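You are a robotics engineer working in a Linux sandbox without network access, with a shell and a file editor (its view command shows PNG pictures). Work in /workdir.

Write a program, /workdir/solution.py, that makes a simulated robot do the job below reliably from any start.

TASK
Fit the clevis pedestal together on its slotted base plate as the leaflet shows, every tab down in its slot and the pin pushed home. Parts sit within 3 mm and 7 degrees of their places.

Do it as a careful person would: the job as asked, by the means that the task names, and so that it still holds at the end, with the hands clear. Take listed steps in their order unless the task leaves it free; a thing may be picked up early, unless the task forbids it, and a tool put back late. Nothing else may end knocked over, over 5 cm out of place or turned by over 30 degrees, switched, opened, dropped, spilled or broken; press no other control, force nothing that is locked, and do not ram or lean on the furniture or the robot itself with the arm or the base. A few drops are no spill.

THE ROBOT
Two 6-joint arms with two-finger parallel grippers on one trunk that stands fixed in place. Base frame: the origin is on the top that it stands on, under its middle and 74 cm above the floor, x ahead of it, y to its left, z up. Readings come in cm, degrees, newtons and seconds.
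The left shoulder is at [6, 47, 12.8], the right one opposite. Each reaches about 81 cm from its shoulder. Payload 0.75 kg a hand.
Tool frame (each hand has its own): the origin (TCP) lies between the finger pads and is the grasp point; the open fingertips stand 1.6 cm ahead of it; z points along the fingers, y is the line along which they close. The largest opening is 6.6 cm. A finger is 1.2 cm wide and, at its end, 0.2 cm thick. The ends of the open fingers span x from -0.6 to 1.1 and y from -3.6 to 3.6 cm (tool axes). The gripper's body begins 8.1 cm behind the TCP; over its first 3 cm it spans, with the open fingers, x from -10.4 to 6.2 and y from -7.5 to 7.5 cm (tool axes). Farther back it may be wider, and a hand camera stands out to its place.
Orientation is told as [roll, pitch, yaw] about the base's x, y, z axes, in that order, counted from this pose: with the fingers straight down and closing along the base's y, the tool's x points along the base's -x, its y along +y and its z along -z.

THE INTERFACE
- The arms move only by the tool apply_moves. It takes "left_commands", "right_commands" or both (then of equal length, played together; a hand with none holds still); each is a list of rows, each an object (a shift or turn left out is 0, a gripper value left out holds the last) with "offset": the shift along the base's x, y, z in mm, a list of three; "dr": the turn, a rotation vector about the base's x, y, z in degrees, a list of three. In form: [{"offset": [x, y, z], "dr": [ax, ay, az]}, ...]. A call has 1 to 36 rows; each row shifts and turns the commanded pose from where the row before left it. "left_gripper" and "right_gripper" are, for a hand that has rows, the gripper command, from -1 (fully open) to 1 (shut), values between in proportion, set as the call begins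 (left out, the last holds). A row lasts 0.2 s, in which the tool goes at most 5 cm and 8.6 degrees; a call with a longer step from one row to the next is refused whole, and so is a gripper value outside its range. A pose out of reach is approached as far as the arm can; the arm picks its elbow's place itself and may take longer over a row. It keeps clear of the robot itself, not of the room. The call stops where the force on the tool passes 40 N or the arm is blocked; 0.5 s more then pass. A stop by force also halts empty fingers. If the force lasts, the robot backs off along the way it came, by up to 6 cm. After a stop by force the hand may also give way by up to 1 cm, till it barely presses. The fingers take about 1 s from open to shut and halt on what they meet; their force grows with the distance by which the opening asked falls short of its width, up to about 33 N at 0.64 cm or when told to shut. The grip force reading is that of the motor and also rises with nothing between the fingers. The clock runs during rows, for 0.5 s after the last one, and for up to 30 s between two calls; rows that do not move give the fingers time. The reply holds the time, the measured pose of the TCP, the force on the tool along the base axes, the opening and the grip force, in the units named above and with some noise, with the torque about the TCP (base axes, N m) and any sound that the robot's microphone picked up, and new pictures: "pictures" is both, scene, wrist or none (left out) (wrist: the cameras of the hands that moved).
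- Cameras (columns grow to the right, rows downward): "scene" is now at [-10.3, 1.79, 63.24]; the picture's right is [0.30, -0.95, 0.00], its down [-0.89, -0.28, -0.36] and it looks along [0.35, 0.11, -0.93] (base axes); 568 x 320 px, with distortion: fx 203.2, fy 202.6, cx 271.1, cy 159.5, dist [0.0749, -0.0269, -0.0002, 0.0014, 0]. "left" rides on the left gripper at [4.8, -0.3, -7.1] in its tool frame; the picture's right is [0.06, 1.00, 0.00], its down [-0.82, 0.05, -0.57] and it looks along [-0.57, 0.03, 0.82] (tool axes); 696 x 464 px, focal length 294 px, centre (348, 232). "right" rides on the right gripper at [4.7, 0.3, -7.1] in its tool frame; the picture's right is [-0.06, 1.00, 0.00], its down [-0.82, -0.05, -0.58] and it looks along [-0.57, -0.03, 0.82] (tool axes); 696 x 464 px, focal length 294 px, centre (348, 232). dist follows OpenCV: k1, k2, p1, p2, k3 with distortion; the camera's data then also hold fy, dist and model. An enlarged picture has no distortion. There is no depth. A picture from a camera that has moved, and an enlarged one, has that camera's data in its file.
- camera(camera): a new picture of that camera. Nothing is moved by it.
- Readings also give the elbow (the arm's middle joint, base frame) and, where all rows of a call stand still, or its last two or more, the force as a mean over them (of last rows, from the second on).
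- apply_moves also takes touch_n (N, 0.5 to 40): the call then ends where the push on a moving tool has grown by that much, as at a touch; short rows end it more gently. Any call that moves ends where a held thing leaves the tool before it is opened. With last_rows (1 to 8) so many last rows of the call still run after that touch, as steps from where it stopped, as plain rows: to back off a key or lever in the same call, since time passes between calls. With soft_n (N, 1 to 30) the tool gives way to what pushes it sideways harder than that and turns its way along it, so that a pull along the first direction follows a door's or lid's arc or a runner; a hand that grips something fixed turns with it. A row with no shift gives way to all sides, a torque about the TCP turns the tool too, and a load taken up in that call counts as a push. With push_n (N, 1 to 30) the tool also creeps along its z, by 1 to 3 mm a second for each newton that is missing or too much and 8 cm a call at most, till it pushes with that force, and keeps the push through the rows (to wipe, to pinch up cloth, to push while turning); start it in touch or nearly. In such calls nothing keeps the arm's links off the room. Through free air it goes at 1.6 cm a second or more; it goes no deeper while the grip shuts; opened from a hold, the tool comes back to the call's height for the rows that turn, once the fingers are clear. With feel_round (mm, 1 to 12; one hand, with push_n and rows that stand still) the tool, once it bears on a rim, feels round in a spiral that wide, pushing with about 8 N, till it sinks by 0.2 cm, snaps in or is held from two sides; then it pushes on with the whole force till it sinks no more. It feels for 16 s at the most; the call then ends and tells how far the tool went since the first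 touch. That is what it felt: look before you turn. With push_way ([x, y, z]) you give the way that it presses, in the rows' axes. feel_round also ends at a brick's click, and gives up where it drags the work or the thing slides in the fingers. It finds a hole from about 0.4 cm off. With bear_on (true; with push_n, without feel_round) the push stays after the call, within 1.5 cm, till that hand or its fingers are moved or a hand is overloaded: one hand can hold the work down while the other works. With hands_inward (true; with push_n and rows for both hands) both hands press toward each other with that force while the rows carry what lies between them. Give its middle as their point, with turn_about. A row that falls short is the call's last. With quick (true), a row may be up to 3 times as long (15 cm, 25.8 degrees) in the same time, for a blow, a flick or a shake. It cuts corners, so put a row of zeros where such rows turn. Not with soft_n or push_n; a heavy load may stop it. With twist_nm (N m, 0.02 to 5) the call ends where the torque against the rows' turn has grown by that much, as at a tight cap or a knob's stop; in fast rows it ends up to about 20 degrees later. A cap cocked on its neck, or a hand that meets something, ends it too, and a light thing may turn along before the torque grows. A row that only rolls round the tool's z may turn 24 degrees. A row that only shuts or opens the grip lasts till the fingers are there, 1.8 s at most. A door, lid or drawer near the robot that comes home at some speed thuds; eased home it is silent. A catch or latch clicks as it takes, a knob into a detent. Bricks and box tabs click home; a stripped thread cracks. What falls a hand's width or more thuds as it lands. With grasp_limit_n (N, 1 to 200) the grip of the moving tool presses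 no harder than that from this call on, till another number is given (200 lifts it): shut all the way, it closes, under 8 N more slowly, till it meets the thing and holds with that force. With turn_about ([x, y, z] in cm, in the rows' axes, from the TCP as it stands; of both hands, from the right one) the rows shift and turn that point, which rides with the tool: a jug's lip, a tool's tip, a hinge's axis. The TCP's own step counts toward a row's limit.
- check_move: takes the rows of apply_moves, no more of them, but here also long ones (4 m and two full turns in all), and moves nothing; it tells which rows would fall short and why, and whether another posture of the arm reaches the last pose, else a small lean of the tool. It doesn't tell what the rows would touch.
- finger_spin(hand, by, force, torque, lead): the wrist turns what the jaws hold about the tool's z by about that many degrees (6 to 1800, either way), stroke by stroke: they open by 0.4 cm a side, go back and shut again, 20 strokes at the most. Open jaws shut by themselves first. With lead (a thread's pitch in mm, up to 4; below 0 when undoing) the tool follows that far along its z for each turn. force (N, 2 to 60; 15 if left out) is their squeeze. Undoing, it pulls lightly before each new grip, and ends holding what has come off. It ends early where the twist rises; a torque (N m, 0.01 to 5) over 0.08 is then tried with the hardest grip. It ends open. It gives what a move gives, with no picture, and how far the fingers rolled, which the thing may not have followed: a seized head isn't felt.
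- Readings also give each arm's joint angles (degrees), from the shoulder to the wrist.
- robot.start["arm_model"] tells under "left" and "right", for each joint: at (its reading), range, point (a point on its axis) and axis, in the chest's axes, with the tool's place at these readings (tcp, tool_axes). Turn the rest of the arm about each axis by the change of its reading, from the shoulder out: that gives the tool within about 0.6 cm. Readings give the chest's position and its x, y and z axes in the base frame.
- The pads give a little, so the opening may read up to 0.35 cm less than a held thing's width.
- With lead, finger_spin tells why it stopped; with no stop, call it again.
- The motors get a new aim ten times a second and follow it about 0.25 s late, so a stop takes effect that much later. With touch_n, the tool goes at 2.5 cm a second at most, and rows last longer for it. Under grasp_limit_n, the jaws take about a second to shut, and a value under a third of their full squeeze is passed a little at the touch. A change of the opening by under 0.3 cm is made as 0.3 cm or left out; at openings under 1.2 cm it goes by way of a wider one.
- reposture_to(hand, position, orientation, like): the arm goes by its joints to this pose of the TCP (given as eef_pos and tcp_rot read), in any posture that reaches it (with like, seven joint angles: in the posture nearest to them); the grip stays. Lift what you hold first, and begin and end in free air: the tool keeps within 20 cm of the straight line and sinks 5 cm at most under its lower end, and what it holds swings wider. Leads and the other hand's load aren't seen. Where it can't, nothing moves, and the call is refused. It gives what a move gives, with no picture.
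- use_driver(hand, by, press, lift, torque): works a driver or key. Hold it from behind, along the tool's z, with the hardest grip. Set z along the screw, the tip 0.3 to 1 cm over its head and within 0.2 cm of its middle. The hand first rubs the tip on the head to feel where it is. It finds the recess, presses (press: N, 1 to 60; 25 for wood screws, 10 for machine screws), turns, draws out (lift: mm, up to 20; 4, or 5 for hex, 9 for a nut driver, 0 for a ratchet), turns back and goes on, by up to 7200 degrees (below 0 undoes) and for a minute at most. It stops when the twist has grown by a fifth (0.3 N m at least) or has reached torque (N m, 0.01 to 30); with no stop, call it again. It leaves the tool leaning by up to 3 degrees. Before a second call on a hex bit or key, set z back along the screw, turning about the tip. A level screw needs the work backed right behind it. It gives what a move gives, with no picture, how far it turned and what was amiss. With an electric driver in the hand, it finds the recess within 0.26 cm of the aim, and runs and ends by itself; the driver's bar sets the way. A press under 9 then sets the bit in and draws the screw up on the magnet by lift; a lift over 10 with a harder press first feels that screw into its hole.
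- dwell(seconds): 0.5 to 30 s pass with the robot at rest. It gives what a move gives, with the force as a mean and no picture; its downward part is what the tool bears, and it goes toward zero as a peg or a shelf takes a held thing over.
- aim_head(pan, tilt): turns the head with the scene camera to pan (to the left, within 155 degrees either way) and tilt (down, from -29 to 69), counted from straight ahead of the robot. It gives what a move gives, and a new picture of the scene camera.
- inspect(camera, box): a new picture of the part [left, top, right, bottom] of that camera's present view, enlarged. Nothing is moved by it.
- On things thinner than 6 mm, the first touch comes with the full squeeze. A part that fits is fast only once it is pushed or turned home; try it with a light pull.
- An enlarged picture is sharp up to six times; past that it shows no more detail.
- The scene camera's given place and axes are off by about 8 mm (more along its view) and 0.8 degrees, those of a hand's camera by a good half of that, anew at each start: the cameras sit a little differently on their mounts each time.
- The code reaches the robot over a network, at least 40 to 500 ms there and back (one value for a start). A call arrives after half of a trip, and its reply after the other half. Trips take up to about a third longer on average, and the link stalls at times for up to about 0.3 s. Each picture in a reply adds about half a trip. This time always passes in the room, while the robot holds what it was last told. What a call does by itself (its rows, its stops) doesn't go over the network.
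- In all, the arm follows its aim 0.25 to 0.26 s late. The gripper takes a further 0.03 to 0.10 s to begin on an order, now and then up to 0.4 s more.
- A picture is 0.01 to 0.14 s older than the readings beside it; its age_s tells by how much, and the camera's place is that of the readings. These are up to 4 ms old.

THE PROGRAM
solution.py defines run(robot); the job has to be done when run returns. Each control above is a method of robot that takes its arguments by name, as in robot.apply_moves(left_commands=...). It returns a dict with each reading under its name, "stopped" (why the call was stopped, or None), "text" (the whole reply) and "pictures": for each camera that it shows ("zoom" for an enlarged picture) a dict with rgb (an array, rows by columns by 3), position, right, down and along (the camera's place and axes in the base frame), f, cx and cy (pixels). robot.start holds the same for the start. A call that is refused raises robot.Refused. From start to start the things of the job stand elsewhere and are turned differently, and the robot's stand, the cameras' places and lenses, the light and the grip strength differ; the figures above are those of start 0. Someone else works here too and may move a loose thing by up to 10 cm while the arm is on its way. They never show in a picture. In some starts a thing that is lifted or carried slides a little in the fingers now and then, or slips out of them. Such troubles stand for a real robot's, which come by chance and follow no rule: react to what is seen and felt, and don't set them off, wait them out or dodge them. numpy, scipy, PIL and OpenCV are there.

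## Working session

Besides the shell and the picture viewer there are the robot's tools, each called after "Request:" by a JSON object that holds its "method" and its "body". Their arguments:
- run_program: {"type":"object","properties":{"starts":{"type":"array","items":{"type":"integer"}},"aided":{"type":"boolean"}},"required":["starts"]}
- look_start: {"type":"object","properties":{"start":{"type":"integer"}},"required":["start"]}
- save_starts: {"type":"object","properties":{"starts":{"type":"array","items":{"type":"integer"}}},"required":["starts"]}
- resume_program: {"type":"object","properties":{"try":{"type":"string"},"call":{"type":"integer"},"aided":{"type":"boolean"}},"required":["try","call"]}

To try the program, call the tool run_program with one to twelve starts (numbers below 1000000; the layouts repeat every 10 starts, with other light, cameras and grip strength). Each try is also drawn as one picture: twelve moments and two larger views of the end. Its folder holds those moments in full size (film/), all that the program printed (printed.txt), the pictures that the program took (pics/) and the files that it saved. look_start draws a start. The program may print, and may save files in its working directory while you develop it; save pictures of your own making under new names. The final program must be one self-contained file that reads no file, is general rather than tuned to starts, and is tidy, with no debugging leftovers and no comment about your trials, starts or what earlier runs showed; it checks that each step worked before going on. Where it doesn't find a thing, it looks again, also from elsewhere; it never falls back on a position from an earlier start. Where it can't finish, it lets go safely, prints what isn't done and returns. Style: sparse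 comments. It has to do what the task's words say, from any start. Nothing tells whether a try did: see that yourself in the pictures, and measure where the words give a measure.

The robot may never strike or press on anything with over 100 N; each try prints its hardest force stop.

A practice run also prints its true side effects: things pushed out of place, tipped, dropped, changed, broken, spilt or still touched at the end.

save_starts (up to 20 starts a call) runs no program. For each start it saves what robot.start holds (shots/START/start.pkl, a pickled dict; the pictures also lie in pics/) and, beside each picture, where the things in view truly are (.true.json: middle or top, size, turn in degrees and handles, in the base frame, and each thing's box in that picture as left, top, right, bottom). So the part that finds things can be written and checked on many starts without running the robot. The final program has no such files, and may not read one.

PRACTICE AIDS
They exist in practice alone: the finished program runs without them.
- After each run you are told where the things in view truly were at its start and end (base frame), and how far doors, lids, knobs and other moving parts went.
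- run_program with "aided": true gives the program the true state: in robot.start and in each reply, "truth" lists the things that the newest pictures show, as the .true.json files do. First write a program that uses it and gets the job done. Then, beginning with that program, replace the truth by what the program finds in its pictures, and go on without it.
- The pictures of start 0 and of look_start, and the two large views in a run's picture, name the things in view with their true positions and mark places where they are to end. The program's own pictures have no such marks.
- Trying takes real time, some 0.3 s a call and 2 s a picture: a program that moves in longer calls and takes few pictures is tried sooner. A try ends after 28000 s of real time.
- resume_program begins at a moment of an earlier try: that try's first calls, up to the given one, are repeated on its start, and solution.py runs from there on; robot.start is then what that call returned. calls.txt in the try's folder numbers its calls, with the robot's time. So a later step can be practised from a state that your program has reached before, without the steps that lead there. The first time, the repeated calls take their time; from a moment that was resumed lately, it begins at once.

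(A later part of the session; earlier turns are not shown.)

Request:
{"method": "run_program", "body": {"starts": [30,31,32,33,34,35,36,37,38,13,14,17], "aided": true}}

```text
start 30: the program ran to its end; ended at 1070 s after 641 calls; force stops 0; side effects: none; picture: runs/028_start30/film.png
truly, at the start (base frame, cm): slotted base plate middle [18.2, -0.8, 0.3], turned 61.0 degrees; long web middle [14.0, -18.0, 3.7], turned -180.0 degrees; end gusset middle [6.0, 17.7, 3.1], turned 180.0 degrees; clevis lug middle [6.0, 26.8, 3.2], turned -180.0 degrees; long web middle [14.0, -22.5, 3.7], turned -180.0 degrees; end gusset middle [6.0, 22.2, 3.1], turned 180.0 degrees; clevis lug middle [6.0, 31.3, 3.2], turned -180.0 degrees; cross web middle [14.0, -27.0, 3.4], turned -180.0 degrees; cross web middle [14.0, -31.5, 3.4], turned -180.0 degrees; cross web middle [14.0, -36.0, 3.4], turned -180.0 degrees; threaded boss middle [31.6, 7.6, 1.0], turned 75.0 degrees; threaded boss middle [24.7, 23.0, 1.0], turned 62.0 degrees; threaded boss middle [31.2, 27.1, 1.0], turned 91.0 degrees; threaded boss middle [21.1, 41.0, 1.0], turned 56.0 degrees; top plate middle [15.0, 21.5, 2.1], turned 90.0 degrees; clevis pin middle [15.0, 34.0, 2.2], turned 90.0 degrees
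truly, at the end (base frame, cm): slotted base plate middle [18.2, -0.8, 0.3], turned 61.0 degrees; long web middle [19.8, -1.6, 3.1], turned -119.0 degrees; end gusset middle [21.5, 5.2, 2.5], turned 61.0 degrees; clevis lug middle [18.8, 0.4, 8.2], turned -28.0 degrees; long web middle [16.6, 0.1, 3.1], turned -119.0 degrees; end gusset middle [15.0, -6.7, 2.5], turned -118.0 degrees; clevis lug middle [17.6, -1.9, 8.2], turned -28.0 degrees; cross web middle [16.1, -4.7, 2.8], turned -29.0 degrees; cross web middle [18.2, -0.8, 2.8], turned -29.0 degrees; cross web middle [20.4, 3.2, 2.8], turned -29.0 degrees; threaded boss middle [17.8, 8.4, 1.1], turned 57.0 degrees; threaded boss middle [26.2, 3.8, 1.1], turned 123.0 degrees; threaded boss middle [10.3, -5.3, 1.1], turned -36.0 degrees; threaded boss middle [18.7, -9.9, 1.1], turned -1.0 degrees; top plate middle [18.2, -0.8, 5.9], turned 62.0 degrees; clevis pin middle [18.5, -0.3, 8.7], turned 62.0 degrees
The pedestal is fitted together.

start 31: the program ran to its end; ended at 1297 s after 767 calls; force stops 0; side effects: none; picture: runs/028_start31/film.png
truly, at the start (base frame, cm): slotted base plate middle [13.9, -2.4, 0.3], turned 82.0 degrees; long web middle [14.0, -18.0, 3.7], turned -180.0 degrees; end gusset middle [6.0, 17.7, 3.1], turned -180.0 degrees; clevis lug middle [6.0, 26.8, 3.2], turned -180.0 degrees; long web middle [14.0, -22.5, 3.7], turned -180.0 degrees; end gusset middle [6.0, 22.2, 3.1], turned -180.0 degrees; clevis lug middle [6.0, 31.3, 3.2], turned -180.0 degrees; cross web middle [14.0, -27.0, 3.4], turned -180.0 degrees; cross web middle [14.0, -31.5, 3.4], turned -180.0 degrees; cross web middle [14.0, -36.0, 3.4], turned -180.0 degrees; threaded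 boss middle [31.3, 18.1, 1.0], turned 98.0 degrees; threaded boss middle [22.6, 19.0, 1.0], turned 89.0 degrees; threaded boss middle [26.2, 26.4, 1.0], turned 114.0 degrees; threaded boss middle [20.1, 39.8, 1.0], turned 91.0 degrees; top plate middle [15.0, 21.5, 2.1], turned 90.0 degrees; clevis pin middle [14.9, 34.0, 2.2], turned 90.0 degrees
truly, at the end (base frame, cm): slotted base plate middle [13.9, -2.4, 0.3], turned 82.0 degrees; long web middle [12.1, -2.1, 3.1], turned -98.0 degrees; end gusset middle [14.8, 4.3, 2.5], turned 82.0 degrees; clevis lug middle [14.0, -1.1, 8.2], turned -8.0 degrees; long web middle [15.6, -2.6, 3.1], turned -98.0 degrees; end gusset middle [12.9, -9.2, 2.5], turned -98.0 degrees; clevis lug middle [13.7, -3.7, 8.2], turned -8.0 degrees; cross web middle [13.3, -6.8, 2.8], turned 172.0 degrees; cross web middle [13.9, -2.4, 2.8], turned 172.0 degrees; cross web middle [14.4, 2.1, 2.8], turned 172.0 degrees; threaded boss middle [10.2, 6.0, 1.1], turned 68.0 degrees; threaded boss middle [19.7, 4.7, 1.1], turned 22.0 degrees; threaded boss middle [17.6, -10.8, 1.1], turned 93.0 degrees; threaded boss middle [8.1, -9.5, 1.1], turned 135.0 degrees; top plate middle [13.9, -2.4, 5.9], turned 82.0 degrees; clevis pin middle [13.9, -1.9, 8.7], turned 82.0 degrees
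TROUBLE 708.5 the threaded boss is not where it was
The pedestal is fitted together.

start 32: the program ran to its end; ended at 186 s after 127 calls; force stops 0; side effects: none; picture: runs/028_start32/film.png
truly, at the start (base frame, cm): slotted base plate middle [14.3, -4.5, 0.3], turned 88.0 degrees; long web middle [14.0, -18.0, 3.7], turned -180.0 degrees; end gusset middle [6.0, 17.7, 3.1], turned -180.0 degrees; clevis lug middle [6.0, 26.8, 3.2], turned -180.0 degrees; long web middle [14.0, -22.5, 3.7], turned -180.0 degrees; end gusset middle [6.0, 22.2, 3.1], turned -180.0 degrees; clevis lug middle [6.0, 31.3, 3.2], turned -180.0 degrees; cross web middle [14.0, -27.0, 3.4], turned -180.0 degrees; cross web middle [14.0, -31.5, 3.4], turned -180.0 degrees; cross web middle [14.0, -36.0, 3.4], turned -180.0 degrees; threaded boss middle [19.2, 8.7, 1.0], turned 89.0 degrees; threaded boss middle [26.5, 10.7, 1.0], turned 106.0 degrees; threaded boss middle [31.9, 19.2, 1.0], turned 102.0 degrees; threaded boss middle [25.5, 25.7, 1.0], turned 127.0 degrees; top plate middle [13.2, 22.1, 2.1], turned 89.0 degrees; clevis pin middle [14.9, 34.0, 2.2], turned 90.0 degrees
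truly, at the end (base frame, cm): slotted base plate middle [14.3, -4.5, 0.3], turned 88.0 degrees; long web middle [14.1, -16.2, 2.1], turned -146.0 degrees; end gusset middle [6.0, 17.7, 3.1], turned -180.0 degrees; clevis lug middle [6.0, 26.8, 3.2], turned -180.0 degrees; long web middle [14.0, -22.7, 3.7], turned -180.0 degrees; end gusset middle [6.0, 22.2, 3.1], turned -180.0 degrees; clevis lug middle [6.0, 31.3, 3.2], turned -180.0 degrees; cross web middle [14.0, -27.0, 3.4], turned -180.0 degrees; cross web middle [14.0, -31.5, 3.4], turned -180.0 degrees; cross web middle [14.0, -36.0, 3.4], turned -180.0 degrees; threaded boss middle [19.2, 8.7, 1.0], turned 89.0 degrees; threaded boss middle [26.5, 10.7, 1.0], turned 106.0 degrees; threaded boss middle [31.9, 19.2, 1.0], turned 102.0 degrees; threaded boss middle [25.5, 25.7, 1.0], turned 127.0 degrees; top plate middle [13.2, 22.1, 2.1], turned 89.0 degrees; clevis pin middle [14.9, 34.0, 2.2], turned 90.0 degrees
TROUBLE 106.7 stopped in row 11 (right hand): the held thing left the tool; the commanded pose is now the measured one
TROUBLE 152.0 no grip suits the long web
TROUBLE 161.4 no grip suits the long web
TROUBLE 171.9 no grip suits the long web
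TROUBLE 182.7 no grip suits the long web
Not fitted: 2 x long web, 3 x cross web, 2 x end gusset, 4 x threaded boss, 1 x top plate, 2 x clevis lug, 1 x clevis pin

start 33: the program ran to its end; ended at 232 s after 159 calls; force stops 0; side effects: none; picture: runs/028_start33/film.png
truly, at the start (base frame, cm): slotted base plate middle [14.4, 0.1, 0.3], turned 82.0 degrees; long web middle [14.0, -18.0, 3.7], turned -180.0 degrees; end gusset middle [6.0, 17.7, 3.1], turned 180.0 degrees; clevis lug middle [6.0, 26.8, 3.2], turned -180.0 degrees; long web middle [14.0, -22.5, 3.7], turned -180.0 degrees; end gusset middle [6.0, 22.2, 3.1], turned 180.0 degrees; clevis lug middle [6.0, 31.3, 3.2], turned -180.0 degrees; cross web middle [14.0, -27.0, 3.4], turned -180.0 degrees; cross web middle [14.0, -31.5, 3.4], turned -180.0 degrees; cross web middle [14.0, -36.0, 3.4], turned -180.0 degrees; threaded boss middle [24.8, 14.4, 1.0], turned 91.0 degrees; threaded boss middle [28.2, 21.5, 1.0], turned 101.0 degrees; threaded boss middle [28.6, 26.0, 1.0], turned 109.0 degrees; threaded boss middle [31.3, 31.8, 1.0], turned 77.0 degrees; top plate middle [14.6, 21.9, 2.1], turned 92.0 degrees; clevis pin middle [15.0, 34.0, 2.2], turned 90.0 degrees
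truly, at the end (base frame, cm): slotted base plate middle [14.4, 0.1, 0.3], turned 82.0 degrees; long web middle [15.8, -4.9, 0.9], turned -114.0 degrees; end gusset middle [6.0, 17.7, 3.1], turned 180.0 degrees; clevis lug middle [6.0, 26.8, 3.2], turned -180.0 degrees; long web middle [12.6, 0.3, 3.1], turned -98.0 degrees; end gusset middle [6.0, 22.2, 3.1], turned 180.0 degrees; clevis lug middle [6.0, 31.3, 3.2], turned -180.0 degrees; cross web middle [14.0, -27.0, 3.4], turned -180.0 degrees; cross web middle [14.0, -31.5, 3.4], turned -180.0 degrees; cross web middle [14.0, -36.0, 3.4], turned -180.0 degrees; threaded boss middle [24.8, 14.4, 1.0], turned 91.0 degrees; threaded boss middle [28.2, 21.5, 1.0], turned 101.0 degrees; threaded boss middle [28.6, 26.0, 1.0], turned 109.0 degrees; threaded boss middle [31.3, 31.8, 1.0], turned 77.0 degrees; top plate middle [14.6, 21.9, 2.1], turned 92.0 degrees; clevis pin middle [15.0, 34.0, 2.2], turned 90.0 degrees
TROUBLE 104.2 stopped in row 19 (right hand): the held thing left the tool; the commanded pose is now the measured one
TROUBLE 201.3 no long web is to be seen
TROUBLE 214.9 no long web is to be seen
TROUBLE 221.8 no long web is to be seen
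TROUBLE 228.7 no long web is to be seen
Not fitted: 1 x long web, 3 x cross web, 2 x end gusset, 4 x threaded boss, 1 x top plate, 2 x clevis lug, 1 x clevis pin

start 34: the program ran to its end; ended at 1226 s after 638 calls; force stops 0; side effects: none; picture: runs/028_start34/film.png
truly, at the start (base frame, cm): slotted base plate middle [18.1, -0.6, 0.3], turned 84.0 degrees; long web middle [14.0, -18.0, 3.7], turned -180.0 degrees; end gusset middle [6.0, 17.7, 3.1], turned 180.0 degrees; clevis lug middle [6.0, 26.8, 3.2], turned -180.0 degrees; long web middle [14.0, -22.5, 3.7], turned -180.0 degrees; end gusset middle [6.0, 22.2, 3.1], turned 180.0 degrees; clevis lug middle [6.0, 31.3, 3.2], turned -180.0 degrees; cross web middle [14.0, -27.0, 3.4], turned -180.0 degrees; cross web middle [14.0, -31.5, 3.4], turned -180.0 degrees; cross web middle [14.0, -36.0, 3.4], turned -180.0 degrees; threaded boss middle [29.7, 12.1, 1.0], turned 87.0 degrees; threaded boss middle [30.8, 22.3, 1.0], turned 58.0 degrees; threaded boss middle [24.1, 21.7, 1.0], turned 127.0 degrees; threaded boss middle [25.2, 29.2, 1.0], turned 76.0 degrees; top plate middle [15.0, 21.5, 2.1], turned 90.0 degrees; clevis pin middle [15.0, 34.0, 2.2], turned 90.0 degrees
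truly, at the end (base frame, cm): slotted base plate middle [18.1, -0.4, 0.3], turned 83.0 degrees; long web middle [16.3, -0.2, 3.1], turned -97.0 degrees; end gusset middle [18.9, 6.3, 2.5], turned 84.0 degrees; clevis lug middle [18.2, 0.9, 8.2], turned 173.0 degrees; long web middle [19.9, -0.6, 3.1], turned -97.0 degrees; end gusset middle [17.3, -7.2, 2.5], turned -97.0 degrees; clevis lug middle [17.9, -1.7, 8.2], turned 173.0 degrees; cross web middle [17.6, -4.9, 2.8], turned 173.0 degrees; cross web middle [18.1, -0.4, 2.8], turned 173.0 degrees; cross web middle [18.7, 4.0, 2.8], turned 173.0 degrees; threaded boss middle [14.2, 7.9, 1.1], turned 81.0 degrees; threaded boss middle [12.4, -7.7, 1.1], turned 15.0 degrees; threaded boss middle [23.8, 6.7, 1.1], turned 63.0 degrees; threaded boss middle [22.0, -8.8, 1.1], turned 32.0 degrees; top plate middle [18.1, -0.4, 5.9], turned 83.0 degrees; clevis pin middle [18.1, 0.1, 8.7], turned 83.0 degrees
TROUBLE 517.0 the end gusset has slid too far in the fingers
TROUBLE 540.2 no clear way for the left hand
The pedestal is fitted together.

start 35: the program ran to its end; ended at 988 s after 630 calls; force stops 0; side effects: none; picture: runs/028_start35/film.png
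truly, at the start (base frame, cm): slotted base plate middle [15.5, 1.6, 0.3], turned 82.0 degrees; long web middle [14.0, -18.0, 3.7], turned -180.0 degrees; end gusset middle [6.0, 17.7, 3.1], turned 180.0 degrees; clevis lug middle [6.0, 26.8, 3.2], turned -180.0 degrees; long web middle [14.0, -22.5, 3.7], turned -180.0 degrees; end gusset middle [6.0, 22.2, 3.1], turned 180.0 degrees; clevis lug middle [6.0, 31.3, 3.2], turned -180.0 degrees; cross web middle [14.0, -27.0, 3.4], turned -180.0 degrees; cross web middle [14.0, -31.5, 3.4], turned -180.0 degrees; cross web middle [14.0, -36.0, 3.4], turned -180.0 degrees; threaded boss middle [27.3, 9.1, 1.0], turned 116.0 degrees; threaded boss middle [23.1, 24.0, 1.0], turned 65.0 degrees; threaded boss middle [29.7, 22.9, 1.0], turned 54.0 degrees; threaded boss middle [22.9, 30.9, 1.0], turned 98.0 degrees; top plate middle [13.2, 22.0, 2.1], turned 90.0 degrees; clevis pin middle [15.0, 34.0, 2.2], turned 90.0 degrees
truly, at the end (base frame, cm): slotted base plate middle [15.5, 1.6, 0.3], turned 82.0 degrees; long web middle [13.7, 1.9, 3.1], turned -98.0 degrees; end gusset middle [16.4, 8.4, 2.5], turned 83.0 degrees; clevis lug middle [15.6, 2.9, 8.2], turned -7.0 degrees; long web middle [17.3, 1.4, 3.1], turned -98.0 degrees; end gusset middle [14.6, -5.1, 2.5], turned -98.0 degrees; clevis lug middle [15.3, 0.3, 8.2], turned -7.0 degrees; cross web middle [14.9, -2.8, 2.8], turned 172.0 degrees; cross web middle [15.5, 1.6, 2.8], turned 172.0 degrees; cross web middle [16.1, 6.1, 2.8], turned -8.0 degrees; threaded boss middle [11.7, 10.0, 1.1], turned 116.0 degrees; threaded boss middle [21.3, 8.7, 1.1], turned -1.0 degrees; threaded boss middle [19.2, -6.7, 1.1], turned 25.0 degrees; threaded boss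 middle [9.7, -5.5, 1.1], turned -6.0 degrees; top plate middle [15.5, 1.6, 5.9], turned 82.0 degrees; clevis pin middle [15.5, 2.1, 8.7], turned 83.0 degrees
TROUBLE 445.1 the end gusset has slid too far in the fingers
The pedestal is fitted together.

start 36: the program ran to its end; ended at 250 s after 150 calls; force stops 0; side effects: none; picture: runs/028_start36/film.png
truly, at the start (base frame, cm): slotted base plate middle [16.2, -2.0, 0.3], turned 96.0 degrees; long web middle [19.0, -18.0, 3.7], turned -180.0 degrees; end gusset middle [11.0, 17.7, 3.1], turned 180.0 degrees; clevis lug middle [11.0, 26.8, 3.2], turned -180.0 degrees; long web middle [19.0, -22.5, 3.7], turned -180.0 degrees; end gusset middle [11.0, 22.2, 3.1], turned 180.0 degrees; clevis lug middle [11.0, 31.3, 3.2], turned -180.0 degrees; cross web middle [19.0, -27.0, 3.4], turned -180.0 degrees; cross web middle [19.0, -31.5, 3.4], turned -180.0 degrees; cross web middle [19.0, -36.0, 3.4], turned -180.0 degrees; threaded boss middle [29.0, 12.3, 1.0], turned 107.0 degrees; threaded boss middle [29.8, 18.7, 1.0], turned 68.0 degrees; threaded boss middle [28.1, 26.9, 1.0], turned 76.0 degrees; threaded boss middle [25.1, 41.1, 1.0], turned 122.0 degrees; top plate middle [20.0, 21.5, 2.1], turned 90.0 degrees; clevis pin middle [20.0, 34.0, 2.2], turned 90.0 degrees
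truly, at the end (base frame, cm): slotted base plate middle [16.2, -2.0, 0.3], turned 96.0 degrees; long web middle [14.1, -2.3, 3.1], turned -84.0 degrees; end gusset middle [11.0, 17.7, 3.1], turned 180.0 degrees; clevis lug middle [11.0, 26.8, 3.2], turned -180.0 degrees; long web middle [18.1, -5.0, 0.9], turned -84.0 degrees; end gusset middle [11.0, 22.2, 3.1], turned 180.0 degrees; clevis lug middle [11.0, 31.3, 3.2], turned -180.0 degrees; cross web middle [19.0, -27.0, 3.4], turned -180.0 degrees; cross web middle [19.0, -31.5, 3.4], turned -180.0 degrees; cross web middle [19.0, -36.0, 3.4], turned -180.0 degrees; threaded boss middle [29.0, 12.3, 1.0], turned 107.0 degrees; threaded boss middle [29.8, 18.7, 1.0], turned 68.0 degrees; threaded boss middle [28.1, 26.9, 1.0], turned 76.0 degrees; threaded boss middle [25.1, 41.1, 1.0], turned 122.0 degrees; top plate middle [20.0, 21.5, 2.1], turned 90.0 degrees; clevis pin middle [20.0, 34.0, 2.2], turned 90.0 degrees
TROUBLE 168.6 stopped in row 23 (right hand): the held thing left the tool; the commanded pose is now the measured one
TROUBLE 217.1 no long web is to be seen
TROUBLE 220.8 no long web is to be seen
TROUBLE 231.7 no long web is to be seen
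TROUBLE 242.7 no long web is to be seen
Not fitted: 1 x long web, 3 x cross web, 2 x end gusset, 4 x threaded boss, 1 x top plate, 2 x clevis lug, 1 x clevis pin

start 37: the program ran to its end; ended at 962 s after 634 calls; force stops 0; side effects: none; picture: runs/028_start37/film.png
truly, at the start (base frame, cm): slotted base plate middle [16.5, -0.9, 0.3], turned 75.0 degrees; long web middle [14.0, -18.0, 3.7], turned -180.0 degrees; end gusset middle [6.0, 17.7, 3.1], turned 180.0 degrees; clevis lug middle [6.0, 26.8, 3.2], turned -180.0 degrees; long web middle [14.0, -22.5, 3.7], turned -180.0 degrees; end gusset middle [6.0, 22.2, 3.1], turned 180.0 degrees; clevis lug middle [6.0, 31.3, 3.2], turned -180.0 degrees; cross web middle [14.0, -27.0, 3.4], turned -180.0 degrees; cross web middle [14.0, -31.5, 3.4], turned -180.0 degrees; cross web middle [14.0, -36.0, 3.4], turned -180.0 degrees; threaded boss middle [30.4, 12.4, 1.0], turned 82.0 degrees; threaded boss middle [31.4, 17.4, 1.0], turned 102.0 degrees; threaded boss middle [31.3, 23.4, 1.0], turned 67.0 degrees; threaded boss middle [23.5, 26.4, 1.0], turned 73.0 degrees; top plate middle [14.8, 21.9, 2.1], turned 90.0 degrees; clevis pin middle [15.0, 34.0, 2.2], turned 90.0 degrees
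truly, at the end (base frame, cm): slotted base plate middle [16.5, -0.9, 0.3], turned 75.0 degrees; long web middle [18.3, -1.3, 3.1], turned -105.0 degrees; end gusset middle [18.4, 5.6, 2.5], turned 75.0 degrees; clevis lug middle [17.0, 0.4, 8.2], turned -15.0 degrees; long web middle [14.8, -0.4, 3.1], turned -105.0 degrees; end gusset middle [14.7, -7.5, 2.5], turned -105.0 degrees; clevis lug middle [16.3, -2.1, 8.2], turned -15.0 degrees; cross web middle [15.4, -5.2, 2.8], turned -15.0 degrees; cross web middle [16.5, -0.9, 2.8], turned -15.0 degrees; cross web middle [17.7, 3.4, 2.8], turned -15.0 degrees; threaded boss middle [14.0, 7.9, 1.1], turned 60.0 degrees; threaded boss middle [23.3, 5.3, 1.1], turned 18.0 degrees; threaded boss middle [19.1, -9.7, 1.1], turned 28.0 degrees; threaded boss middle [9.8, -7.1, 1.1], turned -27.0 degrees; top plate middle [16.6, -0.8, 5.9], turned 75.0 degrees; clevis pin middle [16.7, -0.4, 8.7], turned 75.0 degrees
The pedestal is fitted together.

start 38: the program ran to its end; ended at 549 s after 334 calls; force stops 0; side effects: none; picture: runs/028_start38/film.png
truly, at the start (base frame, cm): slotted base plate middle [17.3, -2.3, 0.3], turned 90.0 degrees; long web middle [14.0, -18.0, 3.7], turned -180.0 degrees; end gusset middle [6.0, 17.7, 3.1], turned -180.0 degrees; clevis lug middle [6.0, 26.8, 3.2], turned -180.0 degrees; long web middle [14.0, -22.5, 3.7], turned -180.0 degrees; end gusset middle [6.0, 22.2, 3.1], turned -180.0 degrees; clevis lug middle [6.0, 31.3, 3.2], turned -180.0 degrees; cross web middle [14.0, -27.0, 3.4], turned -180.0 degrees; cross web middle [14.0, -31.5, 3.4], turned -180.0 degrees; cross web middle [14.0, -36.0, 3.4], turned -180.0 degrees; threaded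 boss middle [27.9, 9.5, 1.0], turned 68.0 degrees; threaded boss middle [30.4, 19.2, 1.0], turned 70.0 degrees; threaded boss middle [25.0, 23.6, 1.0], turned 84.0 degrees; threaded boss middle [25.5, 35.1, 1.0], turned 118.0 degrees; top plate middle [13.6, 21.7, 2.1], turned 84.0 degrees; clevis pin middle [14.9, 34.0, 2.2], turned 90.0 degrees
truly, at the end (base frame, cm): slotted base plate middle [17.0, -2.8, 0.3], turned 89.0 degrees; long web middle [15.3, -2.8, 3.1], turned -91.0 degrees; end gusset middle [17.2, 4.5, 3.0], turned 89.0 degrees; clevis lug middle [6.0, 26.8, 3.2], turned -180.0 degrees; long web middle [18.8, -2.8, 3.1], turned -91.0 degrees; end gusset middle [6.0, 22.2, 3.1], turned -180.0 degrees; clevis lug middle [6.0, 31.3, 3.2], turned -180.0 degrees; cross web middle [17.0, -7.3, 2.8], turned 179.0 degrees; cross web middle [17.1, -2.8, 2.8], turned 179.0 degrees; cross web middle [17.1, 1.7, 2.8], turned 179.0 degrees; threaded boss middle [27.9, 9.5, 1.0], turned 68.0 degrees; threaded boss middle [30.4, 19.2, 1.0], turned 70.0 degrees; threaded boss middle [25.0, 23.6, 1.0], turned 84.0 degrees; threaded boss middle [25.5, 35.1, 1.0], turned 118.0 degrees; top plate middle [13.6, 21.7, 2.1], turned 84.0 degrees; clevis pin middle [14.9, 34.0, 2.2], turned 90.0 degrees
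TROUBLE 474.4 stopped in row 31 (left hand): the held thing left the tool; the commanded pose is now the measured one
TROUBLE 518.5 no grip suits the end gusset
TROUBLE 524.8 no grip suits the end gusset
TROUBLE 534.8 no grip suits the end gusset
TROUBLE 544.6 no grip suits the end gusset
Not fitted: 2 x end gusset, 4 x threaded boss, 1 x top plate, 2 x clevis lug, 1 x clevis pin

start 13: the program ran to its end; ended at 731 s after 530 calls; force stops 1, the hardest at 57 N; side effects: none; picture: runs/028_start13/film.png
truly, at the start (base frame, cm): slotted base plate middle [14.4, 0.1, 0.3], turned 82.0 degrees; long web middle [14.0, -18.0, 3.7], turned -180.0 degrees; end gusset middle [6.0, 17.7, 3.1], turned 180.0 degrees; clevis lug middle [6.0, 26.8, 3.2], turned -180.0 degrees; long web middle [14.0, -22.5, 3.7], turned -180.0 degrees; end gusset middle [6.0, 22.2, 3.1], turned 180.0 degrees; clevis lug middle [6.0, 31.3, 3.2], turned -180.0 degrees; cross web middle [14.0, -27.0, 3.4], turned -180.0 degrees; cross web middle [14.0, -31.5, 3.4], turned -180.0 degrees; cross web middle [14.0, -36.0, 3.4], turned -180.0 degrees; threaded boss middle [24.8, 14.4, 1.0], turned 91.0 degrees; threaded boss middle [28.2, 21.5, 1.0], turned 101.0 degrees; threaded boss middle [28.6, 26.0, 1.0], turned 109.0 degrees; threaded boss middle [31.3, 31.8, 1.0], turned 77.0 degrees; top plate middle [14.6, 21.9, 2.1], turned 92.0 degrees; clevis pin middle [15.0, 34.0, 2.2], turned 90.0 degrees
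truly, at the end (base frame, cm): slotted base plate middle [14.4, 0.1, 0.3], turned 82.0 degrees; long web middle [15.8, -4.8, 0.9], turned -98.0 degrees; end gusset middle [15.4, 6.8, 2.5], turned 82.0 degrees; clevis lug middle [9.6, 20.6, 1.8], turned -159.0 degrees; long web middle [13.7, -17.7, 5.1], turned -163.0 degrees; end gusset middle [11.8, 7.8, 0.9], turned 91.0 degrees; clevis lug middle [10.2, -4.0, 1.8], turned -50.0 degrees; cross web middle [15.2, -24.6, 2.3], turned -180.0 degrees; cross web middle [13.7, -31.3, 3.4], turned 180.0 degrees; cross web middle [13.7, -34.9, 2.3], turned 176.0 degrees; threaded boss middle [18.8, 11.8, 1.0], turned 83.0 degrees; threaded boss middle [7.7, 12.7, 1.0], turned -6.0 degrees; threaded boss middle [28.6, 25.9, 1.0], turned 111.0 degrees; threaded boss middle [31.3, 31.8, 1.0], turned 77.0 degrees; top plate middle [13.1, 0.8, 3.4], turned 82.0 degrees; clevis pin middle [13.3, 6.7, 1.9], turned 83.0 degrees

start 14: the program ran to its end; ended at 642 s after 441 calls; force stops 0; side effects: none; picture: runs/028_start14/film.png
truly, at the start (base frame, cm): slotted base plate middle [18.1, -0.6, 0.3], turned 84.0 degrees; long web middle [14.0, -18.0, 3.7], turned -180.0 degrees; end gusset middle [6.0, 17.7, 3.1], turned 180.0 degrees; clevis lug middle [6.0, 26.8, 3.2], turned -180.0 degrees; long web middle [14.0, -22.5, 3.7], turned -180.0 degrees; end gusset middle [6.0, 22.2, 3.1], turned 180.0 degrees; clevis lug middle [6.0, 31.3, 3.2], turned -180.0 degrees; cross web middle [14.0, -27.0, 3.4], turned -180.0 degrees; cross web middle [14.0, -31.5, 3.4], turned -180.0 degrees; cross web middle [14.0, -36.0, 3.4], turned -180.0 degrees; threaded boss middle [29.7, 12.1, 1.0], turned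 87.0 degrees; threaded boss middle [30.8, 22.3, 1.0], turned 58.0 degrees; threaded boss middle [24.1, 21.7, 1.0], turned 127.0 degrees; threaded boss middle [25.2, 29.2, 1.0], turned 76.0 degrees; top plate middle [15.0, 21.5, 2.1], turned 90.0 degrees; clevis pin middle [15.0, 34.0, 2.2], turned 90.0 degrees
truly, at the end (base frame, cm): slotted base plate middle [18.1, -0.6, 0.3], turned 84.0 degrees; long web middle [16.3, -0.4, 3.1], turned -97.0 degrees; end gusset middle [5.6, 17.6, 3.1], turned 180.0 degrees; clevis lug middle [5.6, 26.8, 3.2], turned 180.0 degrees; long web middle [19.9, -0.8, 3.1], turned -96.0 degrees; end gusset middle [6.1, 20.2, 2.9], turned -180.0 degrees; clevis lug middle [10.1, 27.1, 1.7], turned 175.0 degrees; cross web middle [17.6, -5.1, 2.8], turned 174.0 degrees; cross web middle [18.1, -0.6, 2.8], turned 174.0 degrees; cross web middle [18.6, 3.8, 2.8], turned 174.0 degrees; threaded boss middle [31.1, 13.7, 1.1], turned 139.0 degrees; threaded boss middle [30.8, 22.3, 1.0], turned 58.0 degrees; threaded boss middle [14.2, 7.6, 1.1], turned 116.0 degrees; threaded boss middle [25.2, 29.2, 1.0], turned 76.0 degrees; top plate middle [15.0, 21.6, 2.1], turned 90.0 degrees; clevis pin middle [17.7, -2.3, 6.6], turned 79.0 degrees

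start 17: the program ran to its end; ended at 775 s after 424 calls; force stops 0; side effects: none; picture: runs/028_start17/film.png
truly, at the start (base frame, cm): slotted base plate middle [16.5, -0.9, 0.3], turned 75.0 degrees; long web middle [14.0, -18.0, 3.7], turned -180.0 degrees; end gusset middle [6.0, 17.7, 3.1], turned 180.0 degrees; clevis lug middle [6.0, 26.8, 3.2], turned -180.0 degrees; long web middle [14.0, -22.5, 3.7], turned -180.0 degrees; end gusset middle [6.0, 22.2, 3.1], turned 180.0 degrees; clevis lug middle [6.0, 31.3, 3.2], turned -180.0 degrees; cross web middle [14.0, -27.0, 3.4], turned -180.0 degrees; cross web middle [14.0, -31.5, 3.4], turned -180.0 degrees; cross web middle [14.0, -36.0, 3.4], turned -180.0 degrees; threaded boss middle [30.4, 12.4, 1.0], turned 82.0 degrees; threaded boss middle [31.4, 17.4, 1.0], turned 102.0 degrees; threaded boss middle [31.3, 23.4, 1.0], turned 67.0 degrees; threaded boss middle [23.5, 26.4, 1.0], turned 73.0 degrees; top plate middle [14.8, 21.9, 2.1], turned 90.0 degrees; clevis pin middle [15.0, 34.0, 2.2], turned 90.0 degrees
truly, at the end (base frame, cm): slotted base plate middle [16.5, -0.9, 0.3], turned 75.0 degrees; long web middle [18.3, -1.4, 3.1], turned -106.0 degrees; end gusset middle [5.2, 13.3, 0.6], turned -112.0 degrees; clevis lug middle [10.5, 16.2, 3.2], turned -113.0 degrees; long web middle [14.8, -0.4, 3.1], turned -105.0 degrees; end gusset middle [17.3, 1.8, 2.6], turned 76.0 degrees; clevis lug middle [6.0, 31.3, 3.2], turned -180.0 degrees; cross web middle [13.9, -29.1, 3.5], turned 180.0 degrees; cross web middle [14.0, -31.7, 3.4], turned -180.0 degrees; cross web middle [14.0, -36.0, 3.4], turned -180.0 degrees; threaded boss middle [30.7, 12.5,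 1.0], turned 82.0 degrees; threaded boss middle [24.6, 13.8, 1.0], turned 91.0 degrees; threaded boss middle [31.3, 23.4, 1.0], turned 67.0 degrees; threaded boss middle [23.5, 26.5, 1.0], turned 69.0 degrees; top plate middle [16.6, -0.2, 6.5], turned 75.0 degrees; clevis pin middle [13.9, 10.0, 1.3], turned 82.0 degrees
```

```bash
cd /workdir && for s in 32 33 36 38; do echo "--- $s"; grep -n -B8 -A6 "STOP" runs/028_start$s/log.txt | cut -c1-220 | head -40; ls runs/028_start$s | grep -v "^d0\|^job" | tr '\n' ' '; done
```

```text
--- 32
18-58    register scene 0.78 369 [ 0.01  0.08 -0.11 -0.47 -0.05  0.01]
19-58 == long web | r tip[ 0.  0. 29.] at[ 145. -182.   56.] z[-0.  0. -1.] face-0 | r tip[ 0.  0. 29.] at[128. -44.  51.] z[ 0.  0. -1.] face87 True
20-58     way right [ 145. -147.  117.]
21-82     way left [239.  49. 116.]
22-90   spot 0.80 330 [ 0.52 -1.39 -0.43 -0.62 -0.38  0.11] [ 0.06 -0.21  0.02]
23-93   spot 0.83 227 [ 0.55 -1.    0.07 -0.04 -0.23  0.05] [-0.06  0.02  0.66]
24-102   grasp right 4.8 23.5 [ 0.47  0.06 -0.52  0.08  0.08  0.07]
25-103     way right [ 147. -184.   84.] [128. -43.  84.] [128. -43.  72.]
26:103     STOP apply_moves stopped in row 11 (right hand): the held thing left the tool; the commanded pose is now the measured one
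27-107 TROUBLE stopped in row 11 (right hand): the held thing left the tool; the commanded pose is now the measured one
28-112     way left [300. 300. 190.]
29-119     way right [ 300. -300.  190.]
30-123    register scene 0.75 360 [ 0.02  0.06  0.02 -0.4  -0.31  0.02]
31-123 search ['long web']
32-123     way left [191. -45. 193.]
calls.txt film film.png log.txt pan0058.pkl pan0152.pkl pics printed.txt solution.py --- 33
18-56    register scene 0.81 379 [ 0.03  0.01 -0.34 -0.15  0.01 -0.04]
19-56 == long web | r tip[ 0.  0. 29.] at[ 144. -174.   57.] z[-0.  0. -1.] face0 | r tip[ 0.  0. 29.] at[127.  11.  51.] z[ 0.  0. -1.] face82 True
20-56     way right [ 144. -139.  117.]
21-80     way left [245.  96. 110.]
22-87   spot 0.82 343 [ 0.56 -0.95 -0.06 -0.53 -0.08  0.1 ] [ 0.05 -0.16  0.01]
23-90   spot 0.81 243 [ 0.1  -0.38  0.12 -0.16  0.15  0.09] [ 0.01  0.05 -0.33]
24-97   grasp right 4.7 32.9 [ 0.06  0.32  0.51  0.3   0.07 -0.02]
25-99     way right [ 143. -176.   97.] [127.  11.  97.] [127.  11.  73.]
26:99     STOP apply_moves stopped in row 19 (right hand): the held thing left the tool; the commanded pose is now the measured one
27-104 TROUBLE stopped in row 19 (right hand): the held thing left the tool; the commanded pose is now the measured one
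28-110     way left [300. 300. 190.]
29-116     way right [ 300. -300.  190.]
30-121    register scene 0.71 335 [ 0.02  0.01 -0.25 -0.17  0.05 -0.01]
31-121 search ['long web']
32-121     way left [196.  84. 188.]
calls.txt film film.png log.txt pan0056.pkl pan0147.pkl pics printed.txt solution.py --- 36
37-135   review long web False [ 0.03  0.01 -0.32  0.01  0.01 -0.08]
38-135 == long web | r tip[ 0.  0. 29.] at[ 197. -225.   56.] z[-0.  0. -1.] face-0 | r tip[ 0.  0. 29.] at[186. -16.  51.] z[ 0.  0. -1.] face96 True
39-135     way right [ 197. -190.  117.]
40-143     way right [ 197. -190.  117.]
41-145   spot 0.83 348 [ 1.26 -1.33 -0.74 -0.58 -0.12 -0.15] [ 0.04 -0.16  0.01]
42-149   spot 0.79 226 [ 0.71 -0.91 -0.22 -0.37  0.39 -0.25] [-0.    0.01 -0.05]
43-161   grasp right 4.8 33.2 [ 0.35 -0.6  -0.38  0.17  0.21  0.22]
44-162     way right [ 197. -225.   96.] [186. -15.  96.] [186. -15.  72.]
45:162     STOP apply_moves stopped in row 23 (right hand): the held thing left the tool; the commanded pose is now the measured one
46-169 TROUBLE stopped in row 23 (right hand): the held thing left the tool; the commanded pose is now the measured one
47-174     way left [300. 300. 190.]
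48-182     way right [ 300. -300.  190.]
49-187    register scene 0.60 216 [-0.11 -0.05  0.04 -0.26 -0.18 -0.05]
50-187 search ['long web']
51-187     way left [238.  68. 189.]
calls.txt film film.png log.txt pan0066.pkl pan0217.pkl pics printed.txt solution.py --- 38
153-404     at [-0.52 -0.43 53.52 -0.13 -0.11 -0.  ] [ 2.1  7.6 -1.2]
154-405     at [-1.57  0.96 53.6   0.17  0.18  0.08] [-2.7 -6.5 -3.5]
155-407     at [ 0.57 -0.88 52.56 -0.23 -0.2  -0.03] [-1.4 -4.6 -2.5]
156-408     at [ 1.09  0.76 52.79 -0.03 -0.2   0.07] [-2.  -3.5 -1.9]
157-409     at [-1.38  1.67 50.09  0.17  0.37  0.04] [-1.   2.  -0.5]
158-411     at [-0.87 -0.03 44.   -0.13  0.27 -0.08] [ 0.1 -0.2 -0.6]
159-415     at [-0.15 -0.16 20.25 -0.04  0.19  0.05] [-1.5  1.3  0.6]
160-418     at [-0.    0.1   4.22  0.05  0.1   0.05] [-0.1 -0.3  4.8]
161:418     STOP apply_moves stopped in row 2 (right hand): it sank and bears again, or is held from two sides; the commanded pose is now the measured one
162-430     feel stopped in row 2 (right hand): it sank and bears again, or is held from two sides; the commanded pose is now the measured one
163-430     at [-2.28  1.18 -0.82 -0.65 -1.26 -0.59] [-0.1  2.3  0.9]
164-430     at [-2.28  1.18 -0.82 -0.65 -1.26 -0.59] [-0.1  2.3  0.9]
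165-434    register right 0.70 345 [-1.18 -2.98  0.17 -0.33 -0.17 -1.1 ]
166-434    register left 0.71 407 [-0.64 -2.1  -0.83  0.02 -0.24  0.11]
167-434   review cross web False [-0.16 -0.27 -0.05  0.03  0.05  0.19]
168-434 == end gusset | l tip[ 5.  0. 12.] at[ 53. 175.  40.] z[ 0.26  0.   -0.97] face0 | l tip[ 5.  0. 12.] at[171.  47.  34.] z[-0.   -0.26 -0.97] face-90 True
169-434     way left [200. 269. 103.] [ 38. 140.  98.]
170-447     way right [276. -73. 150.]
171-455   spot 0.93 160 [-1.07 -0.55  1.96 -0.1  -0.32 -0.05] [-0.02 -0.01  0.03]
172-458   spot 0.80 115 [-1.39 -0.3   1.54 -0.44  0.46 -0.14] [-0.75  0.04  0.66]
173-465   grasp left 4.0 21.8 [-0.28  0.18  0.06  0.05  0.15 -0.06]
174-467     way left [ 52. 175. 116.] [171.  57. 116.] [171.  57.  56.]
175:467     STOP apply_moves stopped in row 31 (left hand): the held thing left the tool; the commanded pose is now the measured one
176-474 TROUBLE stopped in row 31 (left hand): the held thing left the tool; the commanded pose is now the measured one
177-480     way left [300. 300. 190.]
178-484     way right [ 300. -300.  190.]
179-491    register scene 0.84 255 [ 0.15 -0.21  0.01 -0.3   0.22 -0.04]
180-491 search ['end gusset']
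181-491     way left [222. 146. 192.]
calls.txt film film.png log.txt pan0063.pkl pan0518.pkl pics printed.txt solution.py 
```

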